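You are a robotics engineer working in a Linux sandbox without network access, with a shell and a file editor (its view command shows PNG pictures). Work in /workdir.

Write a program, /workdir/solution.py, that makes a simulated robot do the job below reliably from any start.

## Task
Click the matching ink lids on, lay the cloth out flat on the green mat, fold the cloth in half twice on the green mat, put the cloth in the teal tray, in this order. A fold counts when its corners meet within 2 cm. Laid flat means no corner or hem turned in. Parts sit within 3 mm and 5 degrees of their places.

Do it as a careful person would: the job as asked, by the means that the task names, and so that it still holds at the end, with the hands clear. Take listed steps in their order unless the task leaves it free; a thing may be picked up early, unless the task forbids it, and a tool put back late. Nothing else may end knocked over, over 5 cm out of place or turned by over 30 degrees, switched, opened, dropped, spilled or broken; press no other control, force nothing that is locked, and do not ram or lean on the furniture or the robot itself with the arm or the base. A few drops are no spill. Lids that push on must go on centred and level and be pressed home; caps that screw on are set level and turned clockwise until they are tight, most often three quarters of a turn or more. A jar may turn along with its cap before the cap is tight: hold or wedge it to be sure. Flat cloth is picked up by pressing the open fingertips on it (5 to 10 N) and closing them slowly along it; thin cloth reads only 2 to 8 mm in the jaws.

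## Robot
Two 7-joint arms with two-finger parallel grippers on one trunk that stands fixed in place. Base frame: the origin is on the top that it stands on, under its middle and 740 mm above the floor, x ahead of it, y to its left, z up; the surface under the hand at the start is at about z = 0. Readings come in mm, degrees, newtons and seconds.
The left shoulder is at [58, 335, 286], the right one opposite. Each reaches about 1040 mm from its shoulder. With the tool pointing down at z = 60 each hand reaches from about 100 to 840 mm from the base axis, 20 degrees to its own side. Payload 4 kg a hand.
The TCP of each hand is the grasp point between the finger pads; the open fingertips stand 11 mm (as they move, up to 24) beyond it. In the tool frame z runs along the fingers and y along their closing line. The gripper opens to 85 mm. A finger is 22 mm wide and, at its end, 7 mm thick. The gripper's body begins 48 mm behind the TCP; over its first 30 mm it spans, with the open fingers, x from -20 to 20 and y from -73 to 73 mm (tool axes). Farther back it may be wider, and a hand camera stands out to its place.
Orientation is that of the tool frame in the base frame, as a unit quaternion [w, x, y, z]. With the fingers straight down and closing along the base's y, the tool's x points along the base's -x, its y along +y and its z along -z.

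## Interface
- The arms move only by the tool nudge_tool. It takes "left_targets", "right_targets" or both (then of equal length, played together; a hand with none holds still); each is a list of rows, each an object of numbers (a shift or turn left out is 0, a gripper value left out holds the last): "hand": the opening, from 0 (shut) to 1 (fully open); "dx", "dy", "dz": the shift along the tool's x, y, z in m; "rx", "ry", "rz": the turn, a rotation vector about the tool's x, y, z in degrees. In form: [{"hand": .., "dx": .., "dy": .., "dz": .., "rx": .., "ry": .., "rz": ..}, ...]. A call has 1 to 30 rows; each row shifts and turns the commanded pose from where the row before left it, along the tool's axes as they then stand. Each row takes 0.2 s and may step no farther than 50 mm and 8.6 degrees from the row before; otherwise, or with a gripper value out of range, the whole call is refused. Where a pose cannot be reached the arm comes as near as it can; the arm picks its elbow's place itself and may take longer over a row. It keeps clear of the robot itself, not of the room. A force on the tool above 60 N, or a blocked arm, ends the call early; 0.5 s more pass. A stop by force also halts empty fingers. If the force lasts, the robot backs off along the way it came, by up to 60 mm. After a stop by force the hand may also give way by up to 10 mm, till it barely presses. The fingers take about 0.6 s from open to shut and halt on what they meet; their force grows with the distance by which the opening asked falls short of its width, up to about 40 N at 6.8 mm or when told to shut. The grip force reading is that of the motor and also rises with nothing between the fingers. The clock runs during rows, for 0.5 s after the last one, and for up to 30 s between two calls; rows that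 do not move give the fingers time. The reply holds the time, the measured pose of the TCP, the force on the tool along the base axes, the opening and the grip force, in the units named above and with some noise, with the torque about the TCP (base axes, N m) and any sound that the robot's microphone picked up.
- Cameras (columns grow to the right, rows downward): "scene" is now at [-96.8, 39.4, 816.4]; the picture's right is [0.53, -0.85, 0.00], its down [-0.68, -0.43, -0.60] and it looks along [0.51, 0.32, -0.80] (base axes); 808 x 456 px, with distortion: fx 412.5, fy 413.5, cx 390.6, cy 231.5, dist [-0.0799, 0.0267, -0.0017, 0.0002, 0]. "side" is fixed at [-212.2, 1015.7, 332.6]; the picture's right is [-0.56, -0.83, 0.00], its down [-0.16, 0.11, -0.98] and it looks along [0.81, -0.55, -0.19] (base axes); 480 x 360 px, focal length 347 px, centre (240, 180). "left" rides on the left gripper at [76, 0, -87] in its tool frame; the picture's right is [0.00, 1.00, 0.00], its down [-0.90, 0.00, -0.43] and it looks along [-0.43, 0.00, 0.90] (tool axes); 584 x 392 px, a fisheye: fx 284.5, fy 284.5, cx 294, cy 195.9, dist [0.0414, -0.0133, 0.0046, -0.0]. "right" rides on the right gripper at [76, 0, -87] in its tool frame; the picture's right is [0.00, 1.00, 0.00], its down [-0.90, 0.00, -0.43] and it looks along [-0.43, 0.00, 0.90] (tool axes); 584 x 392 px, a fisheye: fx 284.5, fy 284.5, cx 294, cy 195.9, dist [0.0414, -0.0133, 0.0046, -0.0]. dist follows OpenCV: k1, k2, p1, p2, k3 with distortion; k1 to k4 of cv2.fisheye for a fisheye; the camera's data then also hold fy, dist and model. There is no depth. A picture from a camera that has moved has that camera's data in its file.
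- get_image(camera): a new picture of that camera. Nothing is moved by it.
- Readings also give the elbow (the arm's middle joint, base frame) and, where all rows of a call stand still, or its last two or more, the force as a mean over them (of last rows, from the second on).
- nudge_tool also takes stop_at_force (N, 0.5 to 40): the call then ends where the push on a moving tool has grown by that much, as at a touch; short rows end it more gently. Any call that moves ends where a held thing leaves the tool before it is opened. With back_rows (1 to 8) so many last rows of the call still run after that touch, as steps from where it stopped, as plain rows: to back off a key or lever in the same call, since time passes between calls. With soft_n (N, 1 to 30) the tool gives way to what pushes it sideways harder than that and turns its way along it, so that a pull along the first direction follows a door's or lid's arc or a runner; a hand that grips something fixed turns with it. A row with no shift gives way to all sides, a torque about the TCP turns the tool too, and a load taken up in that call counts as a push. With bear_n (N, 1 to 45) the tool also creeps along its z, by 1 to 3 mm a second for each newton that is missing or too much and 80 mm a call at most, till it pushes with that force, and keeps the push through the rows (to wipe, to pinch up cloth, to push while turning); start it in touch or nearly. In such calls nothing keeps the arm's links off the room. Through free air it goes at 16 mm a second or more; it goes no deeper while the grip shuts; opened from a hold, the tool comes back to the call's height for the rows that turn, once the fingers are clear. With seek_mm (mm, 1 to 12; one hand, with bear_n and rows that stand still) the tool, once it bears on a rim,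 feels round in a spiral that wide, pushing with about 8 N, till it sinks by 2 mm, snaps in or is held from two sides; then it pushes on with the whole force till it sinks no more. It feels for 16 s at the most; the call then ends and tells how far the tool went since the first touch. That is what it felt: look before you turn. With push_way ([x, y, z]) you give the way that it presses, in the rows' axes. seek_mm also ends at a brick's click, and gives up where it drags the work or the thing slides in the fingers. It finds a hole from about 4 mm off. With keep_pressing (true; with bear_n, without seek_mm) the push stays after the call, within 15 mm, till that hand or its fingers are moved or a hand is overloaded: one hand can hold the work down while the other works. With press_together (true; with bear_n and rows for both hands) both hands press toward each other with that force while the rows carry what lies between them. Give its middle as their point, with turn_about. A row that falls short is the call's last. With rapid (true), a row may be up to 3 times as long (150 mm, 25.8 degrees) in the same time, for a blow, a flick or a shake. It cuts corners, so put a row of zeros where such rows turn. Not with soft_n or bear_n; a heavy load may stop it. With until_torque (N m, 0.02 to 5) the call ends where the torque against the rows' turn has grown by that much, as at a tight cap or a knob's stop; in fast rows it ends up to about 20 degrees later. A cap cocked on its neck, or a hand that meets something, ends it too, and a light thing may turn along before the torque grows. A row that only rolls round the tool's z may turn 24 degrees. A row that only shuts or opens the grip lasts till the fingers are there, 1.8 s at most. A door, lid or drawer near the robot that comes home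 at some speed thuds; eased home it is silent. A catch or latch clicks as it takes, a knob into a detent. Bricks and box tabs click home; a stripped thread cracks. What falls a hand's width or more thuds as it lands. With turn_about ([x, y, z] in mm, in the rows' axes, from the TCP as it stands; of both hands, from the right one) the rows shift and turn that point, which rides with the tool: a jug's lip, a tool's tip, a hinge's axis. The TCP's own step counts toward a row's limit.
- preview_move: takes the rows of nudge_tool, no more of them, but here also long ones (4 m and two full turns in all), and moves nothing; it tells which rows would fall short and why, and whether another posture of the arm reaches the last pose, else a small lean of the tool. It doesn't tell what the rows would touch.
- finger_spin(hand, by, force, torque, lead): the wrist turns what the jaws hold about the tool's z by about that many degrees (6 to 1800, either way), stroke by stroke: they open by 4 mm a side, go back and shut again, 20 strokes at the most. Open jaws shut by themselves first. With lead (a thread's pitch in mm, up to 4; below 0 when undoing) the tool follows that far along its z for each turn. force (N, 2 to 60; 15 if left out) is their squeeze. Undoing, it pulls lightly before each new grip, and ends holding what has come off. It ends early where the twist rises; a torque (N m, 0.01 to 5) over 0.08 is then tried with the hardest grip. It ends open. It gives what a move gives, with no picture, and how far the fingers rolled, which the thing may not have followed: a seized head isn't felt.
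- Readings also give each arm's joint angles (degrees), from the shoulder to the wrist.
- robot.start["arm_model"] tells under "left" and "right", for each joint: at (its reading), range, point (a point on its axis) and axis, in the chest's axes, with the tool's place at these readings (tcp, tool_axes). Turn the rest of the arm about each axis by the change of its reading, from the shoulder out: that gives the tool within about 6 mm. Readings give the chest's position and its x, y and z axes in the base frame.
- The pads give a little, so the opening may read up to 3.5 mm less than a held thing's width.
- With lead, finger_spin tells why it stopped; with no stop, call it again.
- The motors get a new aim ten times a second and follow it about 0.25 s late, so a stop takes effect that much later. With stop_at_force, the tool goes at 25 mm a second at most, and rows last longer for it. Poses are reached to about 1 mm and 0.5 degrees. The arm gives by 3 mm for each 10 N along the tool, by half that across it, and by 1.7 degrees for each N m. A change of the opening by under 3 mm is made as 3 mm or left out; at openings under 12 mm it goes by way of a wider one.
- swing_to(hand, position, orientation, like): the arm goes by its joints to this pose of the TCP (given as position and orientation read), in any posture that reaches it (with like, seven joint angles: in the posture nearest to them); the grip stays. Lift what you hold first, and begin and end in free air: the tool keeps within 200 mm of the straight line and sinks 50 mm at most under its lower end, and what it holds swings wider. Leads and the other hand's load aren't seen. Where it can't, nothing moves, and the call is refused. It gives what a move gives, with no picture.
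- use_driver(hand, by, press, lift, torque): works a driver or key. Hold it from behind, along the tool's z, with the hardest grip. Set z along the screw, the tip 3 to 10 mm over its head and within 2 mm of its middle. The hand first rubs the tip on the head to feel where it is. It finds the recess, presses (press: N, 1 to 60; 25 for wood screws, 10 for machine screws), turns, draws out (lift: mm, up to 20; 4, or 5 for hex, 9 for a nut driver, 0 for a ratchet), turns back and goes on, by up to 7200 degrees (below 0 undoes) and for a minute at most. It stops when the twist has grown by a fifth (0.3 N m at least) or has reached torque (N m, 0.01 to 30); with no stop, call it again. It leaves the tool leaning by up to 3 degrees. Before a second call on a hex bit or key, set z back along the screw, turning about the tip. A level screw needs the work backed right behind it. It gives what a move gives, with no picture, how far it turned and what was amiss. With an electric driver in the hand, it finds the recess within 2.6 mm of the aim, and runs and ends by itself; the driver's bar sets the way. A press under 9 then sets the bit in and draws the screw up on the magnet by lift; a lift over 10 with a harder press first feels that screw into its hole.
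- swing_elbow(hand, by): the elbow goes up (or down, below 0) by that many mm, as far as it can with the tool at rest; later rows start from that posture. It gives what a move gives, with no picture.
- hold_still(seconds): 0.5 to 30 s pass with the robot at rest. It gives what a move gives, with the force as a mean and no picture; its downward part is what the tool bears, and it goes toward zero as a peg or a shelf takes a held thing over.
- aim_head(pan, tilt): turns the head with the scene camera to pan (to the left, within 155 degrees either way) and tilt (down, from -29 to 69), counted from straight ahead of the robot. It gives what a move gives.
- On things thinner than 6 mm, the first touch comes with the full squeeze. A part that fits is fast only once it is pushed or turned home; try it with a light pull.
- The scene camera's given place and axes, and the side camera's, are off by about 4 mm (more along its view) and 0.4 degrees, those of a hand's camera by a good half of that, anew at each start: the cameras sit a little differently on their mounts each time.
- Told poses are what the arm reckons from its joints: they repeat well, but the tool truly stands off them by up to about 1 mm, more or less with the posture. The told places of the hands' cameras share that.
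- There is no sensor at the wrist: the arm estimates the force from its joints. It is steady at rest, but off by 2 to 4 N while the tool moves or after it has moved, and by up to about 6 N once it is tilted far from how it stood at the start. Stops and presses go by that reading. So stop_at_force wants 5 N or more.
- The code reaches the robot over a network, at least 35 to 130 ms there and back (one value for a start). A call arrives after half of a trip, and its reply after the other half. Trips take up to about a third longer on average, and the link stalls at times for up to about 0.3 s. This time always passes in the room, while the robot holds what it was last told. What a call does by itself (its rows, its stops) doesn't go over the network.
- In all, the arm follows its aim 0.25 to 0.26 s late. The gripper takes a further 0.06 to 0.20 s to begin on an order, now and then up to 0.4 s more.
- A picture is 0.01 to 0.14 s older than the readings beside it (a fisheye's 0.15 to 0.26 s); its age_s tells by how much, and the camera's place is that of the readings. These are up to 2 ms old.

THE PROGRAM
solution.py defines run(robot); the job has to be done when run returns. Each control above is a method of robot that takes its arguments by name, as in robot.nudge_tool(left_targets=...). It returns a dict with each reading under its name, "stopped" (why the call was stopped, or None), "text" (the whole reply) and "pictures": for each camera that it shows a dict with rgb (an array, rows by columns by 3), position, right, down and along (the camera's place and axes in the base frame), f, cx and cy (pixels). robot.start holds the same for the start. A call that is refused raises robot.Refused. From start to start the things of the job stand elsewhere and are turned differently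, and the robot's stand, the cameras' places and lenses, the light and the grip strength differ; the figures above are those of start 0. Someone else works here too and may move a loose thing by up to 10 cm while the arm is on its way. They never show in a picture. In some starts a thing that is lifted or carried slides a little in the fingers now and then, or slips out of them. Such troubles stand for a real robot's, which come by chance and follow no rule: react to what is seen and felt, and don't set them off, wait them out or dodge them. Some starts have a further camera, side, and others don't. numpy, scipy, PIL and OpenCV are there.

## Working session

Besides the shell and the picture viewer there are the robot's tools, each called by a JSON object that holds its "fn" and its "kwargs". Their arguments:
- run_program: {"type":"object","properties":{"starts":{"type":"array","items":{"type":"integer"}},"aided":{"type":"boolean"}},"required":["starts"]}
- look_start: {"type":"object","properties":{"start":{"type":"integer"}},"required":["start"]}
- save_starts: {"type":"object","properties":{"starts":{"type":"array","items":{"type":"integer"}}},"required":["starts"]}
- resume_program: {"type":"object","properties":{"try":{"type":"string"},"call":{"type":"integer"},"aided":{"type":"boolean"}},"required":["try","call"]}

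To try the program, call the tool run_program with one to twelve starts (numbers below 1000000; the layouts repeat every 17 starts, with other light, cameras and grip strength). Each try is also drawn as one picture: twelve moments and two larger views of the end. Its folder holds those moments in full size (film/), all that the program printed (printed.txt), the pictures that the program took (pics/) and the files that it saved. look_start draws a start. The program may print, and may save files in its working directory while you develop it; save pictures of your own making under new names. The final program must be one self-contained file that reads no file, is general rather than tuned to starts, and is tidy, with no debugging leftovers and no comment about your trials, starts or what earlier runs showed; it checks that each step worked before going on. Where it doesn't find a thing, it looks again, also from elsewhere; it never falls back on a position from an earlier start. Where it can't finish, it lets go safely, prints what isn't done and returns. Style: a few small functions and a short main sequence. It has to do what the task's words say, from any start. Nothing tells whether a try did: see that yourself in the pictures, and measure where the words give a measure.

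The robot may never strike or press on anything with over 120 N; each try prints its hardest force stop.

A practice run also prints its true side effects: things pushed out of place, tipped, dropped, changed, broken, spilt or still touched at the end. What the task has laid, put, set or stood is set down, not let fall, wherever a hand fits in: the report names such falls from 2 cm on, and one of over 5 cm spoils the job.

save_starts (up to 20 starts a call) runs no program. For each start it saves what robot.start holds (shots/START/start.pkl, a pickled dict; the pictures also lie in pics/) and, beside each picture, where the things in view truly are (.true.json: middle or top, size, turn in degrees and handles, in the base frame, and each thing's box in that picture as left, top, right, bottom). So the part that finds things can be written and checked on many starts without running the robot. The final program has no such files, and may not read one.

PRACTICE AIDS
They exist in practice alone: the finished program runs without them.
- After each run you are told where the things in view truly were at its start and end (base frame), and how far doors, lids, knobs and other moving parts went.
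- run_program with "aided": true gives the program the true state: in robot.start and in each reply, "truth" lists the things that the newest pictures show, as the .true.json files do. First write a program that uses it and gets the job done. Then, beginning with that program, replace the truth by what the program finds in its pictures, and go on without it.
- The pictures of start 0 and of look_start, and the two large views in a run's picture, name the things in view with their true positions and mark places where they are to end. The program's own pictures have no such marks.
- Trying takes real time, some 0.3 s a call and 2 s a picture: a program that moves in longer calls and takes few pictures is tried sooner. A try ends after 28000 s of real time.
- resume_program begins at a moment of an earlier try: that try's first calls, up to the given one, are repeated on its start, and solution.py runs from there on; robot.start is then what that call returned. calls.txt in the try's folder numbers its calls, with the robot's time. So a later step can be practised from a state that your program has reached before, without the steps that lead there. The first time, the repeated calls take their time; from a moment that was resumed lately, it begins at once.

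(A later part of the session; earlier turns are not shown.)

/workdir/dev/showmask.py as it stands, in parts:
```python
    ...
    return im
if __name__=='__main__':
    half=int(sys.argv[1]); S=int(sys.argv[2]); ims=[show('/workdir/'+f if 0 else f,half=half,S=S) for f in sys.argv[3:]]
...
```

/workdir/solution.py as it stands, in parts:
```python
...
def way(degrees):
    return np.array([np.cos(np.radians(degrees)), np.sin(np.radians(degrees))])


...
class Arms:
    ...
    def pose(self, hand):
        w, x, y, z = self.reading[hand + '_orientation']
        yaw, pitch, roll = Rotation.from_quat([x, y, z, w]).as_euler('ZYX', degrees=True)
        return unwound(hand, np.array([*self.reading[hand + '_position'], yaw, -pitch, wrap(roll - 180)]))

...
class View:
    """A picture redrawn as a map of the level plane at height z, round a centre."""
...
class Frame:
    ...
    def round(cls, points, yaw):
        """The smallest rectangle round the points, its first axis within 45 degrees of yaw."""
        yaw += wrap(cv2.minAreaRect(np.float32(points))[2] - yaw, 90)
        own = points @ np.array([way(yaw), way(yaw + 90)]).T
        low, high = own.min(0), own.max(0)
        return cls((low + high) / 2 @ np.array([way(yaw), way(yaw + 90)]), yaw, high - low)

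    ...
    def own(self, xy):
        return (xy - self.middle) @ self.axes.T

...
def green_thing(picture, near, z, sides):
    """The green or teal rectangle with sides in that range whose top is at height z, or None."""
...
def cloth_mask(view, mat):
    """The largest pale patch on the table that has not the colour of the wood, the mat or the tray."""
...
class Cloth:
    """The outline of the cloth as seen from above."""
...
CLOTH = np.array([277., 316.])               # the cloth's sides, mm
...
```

{"fn": "run_program", "kwargs": {"starts": [73,74,75,76,77,78,79,80,81,82,83,84]}}

```text
start 73: the program ran to its end; ended at 363 s after 182 calls; force stops 0; side effects: none; picture: runs/131_start73/film.png
truly, at the start (base frame, mm): ink pad block middle [419.0, 309.0, 13.0], turned -136.0 degrees; red ink pad lid middle [306.0, 335.0, 8.0], turned 18.0 degrees; green ink pad lid middle [405.0, 440.0, 8.0], turned -148.0 degrees; blue ink pad lid middle [335.0, 404.0, 8.0], turned 142.0 degrees; cloth middle [570.0, 156.0, 17.0], its own corners [[628.0, 110.0, 1.0], [542.0, 54.0, 1.0], [456.0, 177.0, 9.0], [624.0, 246.0, 3.0]], 33% lying open; green mat top [677.0, 500.0, 2.0], turned -135.0 degrees; cloth tray top [885.0, 737.0, 4.0], turned -135.0 degrees
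truly, at the end (base frame, mm): ink pad block middle [412.0, 309.0, 13.0], turned -135.0 degrees; red ink pad lid middle [457.0, 354.0, 25.0], turned 44.0 degrees; green ink pad lid middle [412.0, 309.0, 25.0], turned -135.0 degrees; blue ink pad lid middle [366.0, 264.0, 25.0], turned 134.0 degrees; cloth middle [886.0, 727.0, 8.0], its own corners [[792.0, 704.0, 13.0], [793.0, 707.0, 14.0], [794.0, 710.0, 16.0], [788.0, 707.0, 5.0]], 26% lying open; green mat top [677.0, 500.0, 2.0], turned -135.0 degrees; cloth tray top [885.0, 737.0, 4.0], turned -135.0 degrees

start 74: the program ran to its end; ended at 483 s after 225 calls; force stops 0; side effects: none; picture: runs/131_start74/film.png
truly, at the start (base frame, mm): ink pad block middle [422.0, 308.0, 13.0], turned -132.0 degrees; red ink pad lid middle [294.0, 296.0, 8.0], turned -1.0 degrees; green ink pad lid middle [398.0, 469.0, 8.0], turned -170.0 degrees; blue ink pad lid middle [345.0, 378.0, 8.0], turned -127.0 degrees; cloth middle [510.0, 174.0, 19.0], its own corners [[578.0, 130.0, 1.0], [493.0, 73.0, 1.0], [384.0, 180.0, 1.0], [574.0, 274.0, 2.0]], 32% lying open; green mat top [677.0, 500.0, 2.0], turned -135.0 degrees; cloth tray top [897.0, 734.0, 4.0], turned -132.0 degrees
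truly, at the end (base frame, mm): ink pad block middle [422.0, 309.0, 13.0], turned -132.0 degrees; red ink pad lid middle [465.0, 356.0, 25.0], turned 49.0 degrees; green ink pad lid middle [422.0, 309.0, 25.0], turned -131.0 degrees; blue ink pad lid middle [379.0, 261.0, 25.0], turned -132.0 degrees; cloth middle [894.0, 726.0, 8.0], its own corners [[797.0, 697.0, 7.0], [805.0, 703.0, 18.0], [804.0, 706.0, 18.0], [796.0, 702.0, 6.0]], 27% lying open; green mat top [677.0, 500.0, 2.0], turned -135.0 degrees; cloth tray top [897.0, 734.0, 4.0], turned -132.0 degrees

start 75: the program ran to its end; ended at 919 s after 415 calls; force stops 0; side effects: none; picture: runs/131_start75/film.png
truly, at the start (base frame, mm): ink pad block middle [414.0, 316.0, 13.0], turned 54.0 degrees; red ink pad lid middle [252.0, 330.0, 8.0], turned 32.0 degrees; green ink pad lid middle [414.0, 436.0, 8.0], turned -145.0 degrees; blue ink pad lid middle [362.0, 386.0, 8.0], turned -162.0 degrees; cloth middle [538.0, 204.0, 19.0], its own corners [[587.0, 141.0, 1.0], [499.0, 115.0, 3.0], [416.0, 234.0, 22.0], [596.0, 227.0, 3.0]], 23% lying open; green mat top [677.0, 500.0, 2.0], turned -135.0 degrees; cloth tray top [885.0, 737.0, 4.0], turned -135.0 degrees
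truly, at the end (base frame, mm): ink pad block middle [406.0, 316.0, 13.0], turned 55.0 degrees; red ink pad lid middle [370.0, 263.0, 25.0], turned 55.0 degrees; green ink pad lid middle [406.0, 316.0, 25.0], turned -34.0 degrees; blue ink pad lid middle [443.0, 368.0, 25.0], turned -126.0 degrees; cloth middle [378.0, 49.0, 11.0], its own corners [[354.0, 214.0, 1.0], [299.0, 38.0, 8.0], [458.0, -84.0, 14.0], [300.0, 17.0, 1.0]], 42% lying open; green mat top [677.0, 500.0, 2.0], turned -135.0 degrees; cloth tray top [885.0, 737.0, 4.0], turned -135.0 degrees
Not done, as the cloth will not lie flat in good time: the cloth is not folded in the tray; the ink pads may be out of place

start 76: the program ran to its end; ended at 415 s after 206 calls; force stops 0; side effects: none; picture: runs/131_start76/film.png
truly, at the start (base frame, mm): ink pad block middle [417.0, 302.0, 13.0], turned -133.0 degrees; red ink pad lid middle [298.0, 323.0, 8.0], turned 101.0 degrees; green ink pad lid middle [417.0, 412.0, 8.0], turned 107.0 degrees; blue ink pad lid middle [339.0, 392.0, 8.0], turned -154.0 degrees; cloth middle [592.0, 162.0, 18.0], its own corners [[632.0, 98.0, 1.0], [537.0, 74.0, 1.0], [471.0, 210.0, 1.0], [685.0, 295.0, 20.0]], 32% lying open; green mat top [677.0, 500.0, 2.0], turned -135.0 degrees; cloth tray top [892.0, 745.0, 4.0], turned -135.0 degrees
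truly, at the end (base frame, mm): ink pad block middle [417.0, 303.0, 13.0], turned -133.0 degrees; red ink pad lid middle [461.0, 349.0, 25.0], turned 137.0 degrees; green ink pad lid middle [417.0, 303.0, 25.0], turned 135.0 degrees; blue ink pad lid middle [373.0, 256.0, 25.0], turned -133.0 degrees; cloth middle [896.0, 747.0, 8.0], its own corners [[799.0, 729.0, 6.0], [804.0, 727.0, 17.0], [800.0, 732.0, 16.0], [799.0, 730.0, 5.0]], 26% lying open; green mat top [677.0, 500.0, 2.0], turned -135.0 degrees; cloth tray top [893.0, 745.0, 4.0], turned -135.0 degrees

start 77: the program ran to its end; ended at 386 s after 200 calls; force stops 0; side effects: none; picture: runs/131_start77/film.png
truly, at the start (base frame, mm): ink pad block middle [502.0, 384.0, 14.0], turned -114.0 degrees; red ink pad lid middle [327.0, 316.0, 8.0], turned -136.0 degrees; green ink pad lid middle [408.0, 451.0, 8.0], turned 137.0 degrees; blue ink pad lid middle [285.0, 251.0, 8.0], turned -65.0 degrees; cloth middle [538.0, 204.0, 19.0], its own corners [[587.0, 141.0, 1.0], [499.0, 115.0, 3.0], [416.0, 234.0, 22.0], [596.0, 227.0, 3.0]], 23% lying open; green mat top [677.0, 500.0, 2.0], turned -135.0 degrees; cloth tray top [885.0, 737.0, 4.0], turned -135.0 degrees
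truly, at the end (base frame, mm): ink pad block middle [500.0, 381.0, 14.0], turned -113.0 degrees; red ink pad lid middle [525.0, 440.0, 28.0], turned -114.0 degrees; green ink pad lid middle [500.0, 381.0, 27.0], turned 157.0 degrees; blue ink pad lid middle [475.0, 322.0, 26.0], turned -22.0 degrees; cloth middle [885.0, 727.0, 9.0], its own corners [[785.0, 705.0, 7.0], [790.0, 703.0, 16.0], [795.0, 711.0, 13.0], [788.0, 706.0, 5.0]], 26% lying open; green mat top [677.0, 500.0, 2.0], turned -135.0 degrees; cloth tray top [885.0, 737.0, 4.0], turned -135.0 degrees

start 78: the program ran to its end; ended at 477 s after 247 calls; force stops 0; side effects: none; picture: runs/131_start78/film.png
truly, at the start (base frame, mm): ink pad block middle [513.0, 379.0, 14.0], turned -152.0 degrees; red ink pad lid middle [368.0, 305.0, 8.0], turned -86.0 degrees; green ink pad lid middle [391.0, 399.0, 8.0], turned -25.0 degrees; blue ink pad lid middle [271.0, 349.0, 8.0], turned 145.0 degrees; cloth middle [538.0, 204.0, 19.0], its own corners [[587.0, 141.0, 1.0], [499.0, 115.0, 3.0], [416.0, 234.0, 22.0], [596.0, 227.0, 3.0]], 23% lying open; green mat top [677.0, 500.0, 2.0], turned -135.0 degrees; cloth tray top [885.0, 737.0, 4.0], turned -135.0 degrees
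truly, at the end (base frame, mm): ink pad block middle [513.0, 379.0, 14.0], turned -152.0 degrees; red ink pad lid middle [569.0, 409.0, 28.0], turned -61.0 degrees; green ink pad lid middle [513.0, 379.0, 27.0], turned 28.0 degrees; blue ink pad lid middle [456.0, 349.0, 26.0], turned -152.0 degrees; cloth middle [886.0, 737.0, 10.0], its own corners [[788.0, 716.0, 7.0], [793.0, 710.0, 8.0], [796.0, 720.0, 15.0], [789.0, 715.0, 5.0]], 26% lying open; green mat top [677.0, 500.0, 2.0], turned -135.0 degrees; cloth tray top [885.0, 737.0, 4.0], turned -135.0 degrees

start 79: the program ran to its end; ended at 895 s after 427 calls; force stops 0; side effects: none; picture: runs/131_start79/film.png
truly, at the start (base frame, mm): ink pad block middle [373.0, 261.0, 13.0], turned -135.0 degrees; red ink pad lid middle [254.0, 317.0, 8.0], turned 170.0 degrees; green ink pad lid middle [352.0, 401.0, 8.0], turned -54.0 degrees; blue ink pad lid middle [328.0, 337.0, 8.0], turned -130.0 degrees; cloth middle [542.0, 132.0, 21.0], its own corners [[608.0, 92.0, 3.0], [525.0, 32.0, 1.0], [418.0, 123.0, 15.0], [590.0, 238.0, 2.0]], 28% lying open; green mat top [641.0, 464.0, 2.0], turned -135.0 degrees; cloth tray top [840.0, 727.0, 4.0], turned -136.0 degrees
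truly, at the end (base frame, mm): ink pad block middle [373.0, 261.0, 13.0], turned -135.0 degrees; red ink pad lid middle [418.0, 306.0, 25.0], turned -135.0 degrees; green ink pad lid middle [373.0, 261.0, 25.0], turned -44.0 degrees; blue ink pad lid middle [327.0, 216.0, 25.0], turned -136.0 degrees; cloth middle [637.0, 444.0, 6.0], its own corners [[698.0, 318.0, 3.0], [832.0, 405.0, 15.0], [641.0, 648.0, 9.0], [437.0, 465.0, 3.0]], 88% lying open; green mat top [641.0, 464.0, 2.0], turned -135.0 degrees; cloth tray top [840.0, 727.0, 4.0], turned -136.0 degrees
Laying the cloth out anew, as the end of the once folded cloth cannot be taken.
Not done, as the cloth will not lie flat in good time: the cloth is not folded in the tray; the ink pads may be out of place

start 80: the program ran to its end; ended at 857 s after 397 calls; force stops 1, the hardest at 60 N; side effects: none; picture: runs/131_start80/film.png
truly, at the start (base frame, mm): ink pad block middle [397.0, 331.0, 13.0], turned -140.0 degrees; red ink pad lid middle [277.0, 320.0, 8.0], turned -37.0 degrees; green ink pad lid middle [404.0, 449.0, 8.0], turned 46.0 degrees; blue ink pad lid middle [323.0, 391.0, 8.0], turned -116.0 degrees; cloth middle [539.0, 164.0, 16.0], its own corners [[584.0, 116.0, 1.0], [505.0, 39.0, 1.0], [447.0, 204.0, 1.0], [661.0, 251.0, 7.0]], 35% lying open; green mat top [677.0, 500.0, 2.0], turned -135.0 degrees; cloth tray top [879.0, 748.0, 4.0], turned -132.0 degrees
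truly, at the end (base frame, mm): ink pad block middle [399.0, 329.0, 13.0], turned -140.0 degrees; red ink pad lid middle [448.0, 370.0, 25.0], turned 39.0 degrees; green ink pad lid middle [399.0, 329.0, 25.0], turned 38.0 degrees; blue ink pad lid middle [350.0, 288.0, 25.0], turned -141.0 degrees; cloth middle [502.0, 119.0, 4.0], its own corners [[472.0, -65.0, 11.0], [340.0, 95.0, 1.0], [507.0, 330.0, 7.0], [682.0, 132.0, 12.0]], 87% lying open; green mat top [677.0, 500.0, 2.0], turned -135.0 degrees; cloth tray top [879.0, 748.0, 4.0], turned -132.0 degrees
Laying the cloth out anew, as the corners of the second fold do not meet.
Not done, as the cloth will not lie flat in good time: the cloth is not folded in the tray; the ink pads may be out of place

start 81: the program ran to its end; ended at 988 s after 449 calls; force stops 0; side effects: none; picture: runs/131_start81/film.png
truly, at the start (base frame, mm): ink pad block middle [385.0, 306.0, 13.0], turned -141.0 degrees; red ink pad lid middle [287.0, 339.0, 8.0], turned -144.0 degrees; green ink pad lid middle [400.0, 450.0, 8.0], turned -148.0 degrees; blue ink pad lid middle [337.0, 394.0, 8.0], turned 126.0 degrees; cloth middle [538.0, 204.0, 19.0], its own corners [[587.0, 141.0, 1.0], [499.0, 115.0, 3.0], [416.0, 234.0, 22.0], [596.0, 227.0, 3.0]], 23% lying open; green mat top [677.0, 500.0, 2.0], turned -135.0 degrees; cloth tray top [885.0, 737.0, 4.0], turned -135.0 degrees
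truly, at the end (base frame, mm): ink pad block middle [384.0, 309.0, 13.0], turned -140.0 degrees; red ink pad lid middle [433.0, 350.0, 25.0], turned -141.0 degrees; green ink pad lid middle [384.0, 309.0, 25.0], turned -141.0 degrees; blue ink pad lid middle [334.0, 268.0, 25.0], turned -141.0 degrees; cloth middle [657.0, 531.0, 7.0], its own corners [[653.0, 433.0, 17.0], [645.0, 458.0, 5.0], [644.0, 436.0, 3.0], [657.0, 432.0, 7.0]], 26% lying open; green mat top [677.0, 500.0, 2.0], turned -135.0 degrees; cloth tray top [885.0, 737.0, 4.0], turned -135.0 degrees
Laying the cloth out anew, as the corners of the second fold do not meet.
Laying the cloth out anew, as the corners of the second fold do not meet.
Not done, as the cloth will not lie flat in good time: the cloth is not folded in the tray; the ink pads may be out of place

start 82: the program ran to its end; ended at 357 s after 175 calls; force stops 0; side effects: none; picture: runs/131_start82/film.png
truly, at the start (base frame, mm): ink pad block middle [311.0, 273.0, 13.0], turned 50.0 degrees; red ink pad lid middle [243.0, 337.0, 8.0], turned -35.0 degrees; green ink pad lid middle [328.0, 431.0, 8.0], turned -135.0 degrees; blue ink pad lid middle [281.0, 387.0, 8.0], turned -133.0 degrees; cloth middle [468.0, 204.0, 19.0], its own corners [[517.0, 141.0, 1.0], [428.0, 115.0, 3.0], [345.0, 234.0, 22.0], [525.0, 227.0, 3.0]], 23% lying open; green mat top [606.0, 500.0, 2.0], turned -135.0 degrees; cloth tray top [783.0, 780.0, 4.0], turned -137.0 degrees
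truly, at the end (base frame, mm): ink pad block middle [311.0, 274.0, 13.0], turned 50.0 degrees; red ink pad lid middle [270.0, 225.0, 25.0], turned -40.0 degrees; green ink pad lid middle [311.0, 274.0, 25.0], turned -129.0 degrees; blue ink pad lid middle [352.0, 323.0, 25.0], turned -40.0 degrees; cloth middle [782.0, 760.0, 9.0], its own corners [[694.0, 726.0, 27.0], [696.0, 727.0, 27.0], [694.0, 730.0, 27.0], [693.0, 729.0, 19.0]], 26% lying open; green mat top [606.0, 500.0, 2.0], turned -135.0 degrees; cloth tray top [783.0, 780.0, 4.0], turned -137.0 degrees

start 83: the program ran to its end; ended at 398 s after 192 calls; force stops 0; side effects: none; picture: runs/131_start83/film.png
truly, at the start (base frame, mm): ink pad block middle [379.0, 293.0, 13.0], turned -131.0 degrees; red ink pad lid middle [241.0, 335.0, 8.0], turned 48.0 degrees; green ink pad lid middle [345.0, 403.0, 8.0], turned 50.0 degrees; blue ink pad lid middle [246.0, 223.0, 8.0], turned 37.0 degrees; cloth middle [546.0, 151.0, 19.0], its own corners [[620.0, 107.0, 1.0], [564.0, 18.0, 1.0], [423.0, 131.0, 24.0], [556.0, 275.0, 2.0]], 32% lying open; green mat top [641.0, 464.0, 2.0], turned -135.0 degrees; cloth tray top [845.0, 718.0, 4.0], turned -133.0 degrees
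truly, at the end (base frame, mm): ink pad block middle [376.0, 295.0, 13.0], turned -131.0 degrees; red ink pad lid middle [418.0, 343.0, 25.0], turned 48.0 degrees; green ink pad lid middle [376.0, 295.0, 25.0], turned 49.0 degrees; blue ink pad lid middle [335.0, 246.0, 25.0], turned 138.0 degrees; cloth middle [842.0, 714.0, 8.0], its own corners [[743.0, 693.0, 7.0], [745.0, 698.0, 8.0], [750.0, 701.0, 17.0], [744.0, 695.0, 5.0]], 27% lying open; green mat top [641.0, 464.0, 2.0], turned -135.0 degrees; cloth tray top [845.0, 718.0, 4.0], turned -133.0 degrees

start 84: the program ran to its end; ended at 474 s after 236 calls; force stops 0; side effects: none; picture: runs/131_start84/film.png
truly, at the start (base frame, mm): ink pad block middle [407.0, 379.0, 14.0], turned -131.0 degrees; red ink pad lid middle [226.0, 326.0, 8.0], turned 40.0 degrees; green ink pad lid middle [372.0, 494.0, 8.0], turned -165.0 degrees; blue ink pad lid middle [287.0, 415.0, 8.0], turned 7.0 degrees; cloth middle [503.0, 239.0, 19.0], its own corners [[552.0, 176.0, 1.0], [464.0, 150.0, 3.0], [380.0, 269.0, 22.0], [561.0, 263.0, 3.0]], 23% lying open; green mat top [641.0, 535.0, 2.0], turned -135.0 degrees; cloth tray top [850.0, 772.0, 4.0], turned -135.0 degrees
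truly, at the end (base frame, mm): ink pad block middle [408.0, 377.0, 14.0], turned -124.0 degrees; red ink pad lid middle [443.0, 429.0, 27.0], turned 55.0 degrees; green ink pad lid middle [408.0, 376.0, 26.0], turned -124.0 degrees; blue ink pad lid middle [372.0, 323.0, 26.0], turned 56.0 degrees; cloth middle [859.0, 786.0, 9.0], its own corners [[761.0, 796.0, 7.0], [757.0, 797.0, 9.0], [760.0, 800.0, 14.0], [764.0, 799.0, 5.0]], 26% lying open; green mat top [641.0, 535.0, 2.0], turned -135.0 degrees; cloth tray top [850.0, 772.0, 4.0], turned -135.0 degrees
```

```bash
cd /workdir; ls runs/131_start75/pics | head -5; cat runs/131_start75/pics/$(ls runs/131_start75/pics | grep json | tail -1) | head -c 600; echo; head -3 runs/131_start75/calls.txt; cat > fin/seq.py <<'E'
# python3 fin/seq.py RUN_N t_lo t_hi size : looks at the cloth, in the mat's axes
import sys,glob,json,re,os
exec(open('/workdir/fin/solution.py').read())
def pics(d):
    times={int(l.split()[0]):float(l.split()[1]) for l in open(d+'/calls.txt') if l.split() and l.split()[0].isdigit()}
    for f in sorted(glob.glob(d+'/pics/*_left.png')):
        p=json.load(open(f[:-4]+'.json')); p=p.get('camera',p) if isinstance(p.get('camera'),dict) else p
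        p['rgb']=cv2.imread(f)[...,::-1]; n=int(os.path.basename(f).split('_')[0])
        yield n,times.get(n,0),p
def getmat(d):
    mat=None
    for n,t,p in pics(d):
        if 0<n<6: mat=green_thing(p,way(45)*850 if mat is None else mat.middle,2,(300,460)) or mat
    return mat
def getcloth(p,mat,z=4):
    eye=np.array(p['position']); al=np.array(p['along']); d=np.array(p['down']); ray=al*np.cos(np.radians(16))-d*np.sin(np.radians(16))
    xy=(eye+ray*(z-eye[2])/ray[2])[:2]
    v=View(p,xy,300,z,1.5); m=cloth_mask(v,mat)
    return None if m is None else Cloth(v,m)
def tile(p,c,S,text,span=460):
    gr=span/S; v=View(p,c,span*0.72,4,gr); n=v.rgb.shape[0]
    im=np.ascontiguousarray(np.clip(v.rgb,0,255).astype(np.uint8)[::-1]); o=(n-S)//2
    im=cv2.warpAffine(im,cv2.getRotationMatrix2D((n/2,n/2),45,1),(n,n))[o:o+S,o:o+S].copy()
    cv2.putText(im,text,(3,14),0,0.42,(255,0,0),1); return im
def sheet(tiles,S,path):
    n=1800//S
    while len(tiles)%n: tiles.append(tiles[0]*0)
    cv2.imwrite(path,np.vstack([np.hstack(tiles[i:i+n]) for i in range(0,len(tiles),n)])[...,::-1])
if __name__=='__main__':
    d='runs/%s_start%s'%tuple(sys.argv[1].split('_')); S=int(sys.argv[4]); mat=getmat(d); tiles=[]
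    for n,t,p in pics(d):
        if float(sys.argv[2])<=t<=float(sys.argv[3]) and p['position'][2]>250:
            c=getcloth(p,mat)
            if c and c.whole: tiles.append(tile(p,c.middle,S,f'{n} t{t:.0f} {mat.own(c.middle).round().astype(int).tolist()} {100*c.area/CLOTH.prod():.0f}%'))
    sheet(tiles,S,sys.argv[5])
E
python3 fin/seq.py 131_75 95 2000 225 /tmp/a.png & python3 fin/seq.py 131_79 95 2000 225 /tmp/b.png; wait; python3 fin/seq.py 131_80 95 2000 225 /tmp/c.png & python3 fin/seq.py 131_81 95 2000 225 /tmp/d.png; wait
```

```text
000_left.json
000_left.png
000_right.json
000_right.png
000_scene.json
{"position": [368.0, 60.2, 498.8], "right": [0.7061, -0.7081, -0.0003], "down": [-0.6817, -0.6799, 0.2702], "along": [-0.1917, -0.1906, -0.9627], "f": 284.5, "cx": 294.0, "cy": 195.9, "fy": 284.5, "dist": [0.0414, -0.0133, 0.0046, -0.0], "model": "fisheye", "age_s": 0.162}
1 5.2 s nudge_tool
2 5.3 s get_image
3 7.1 s nudge_tool
```

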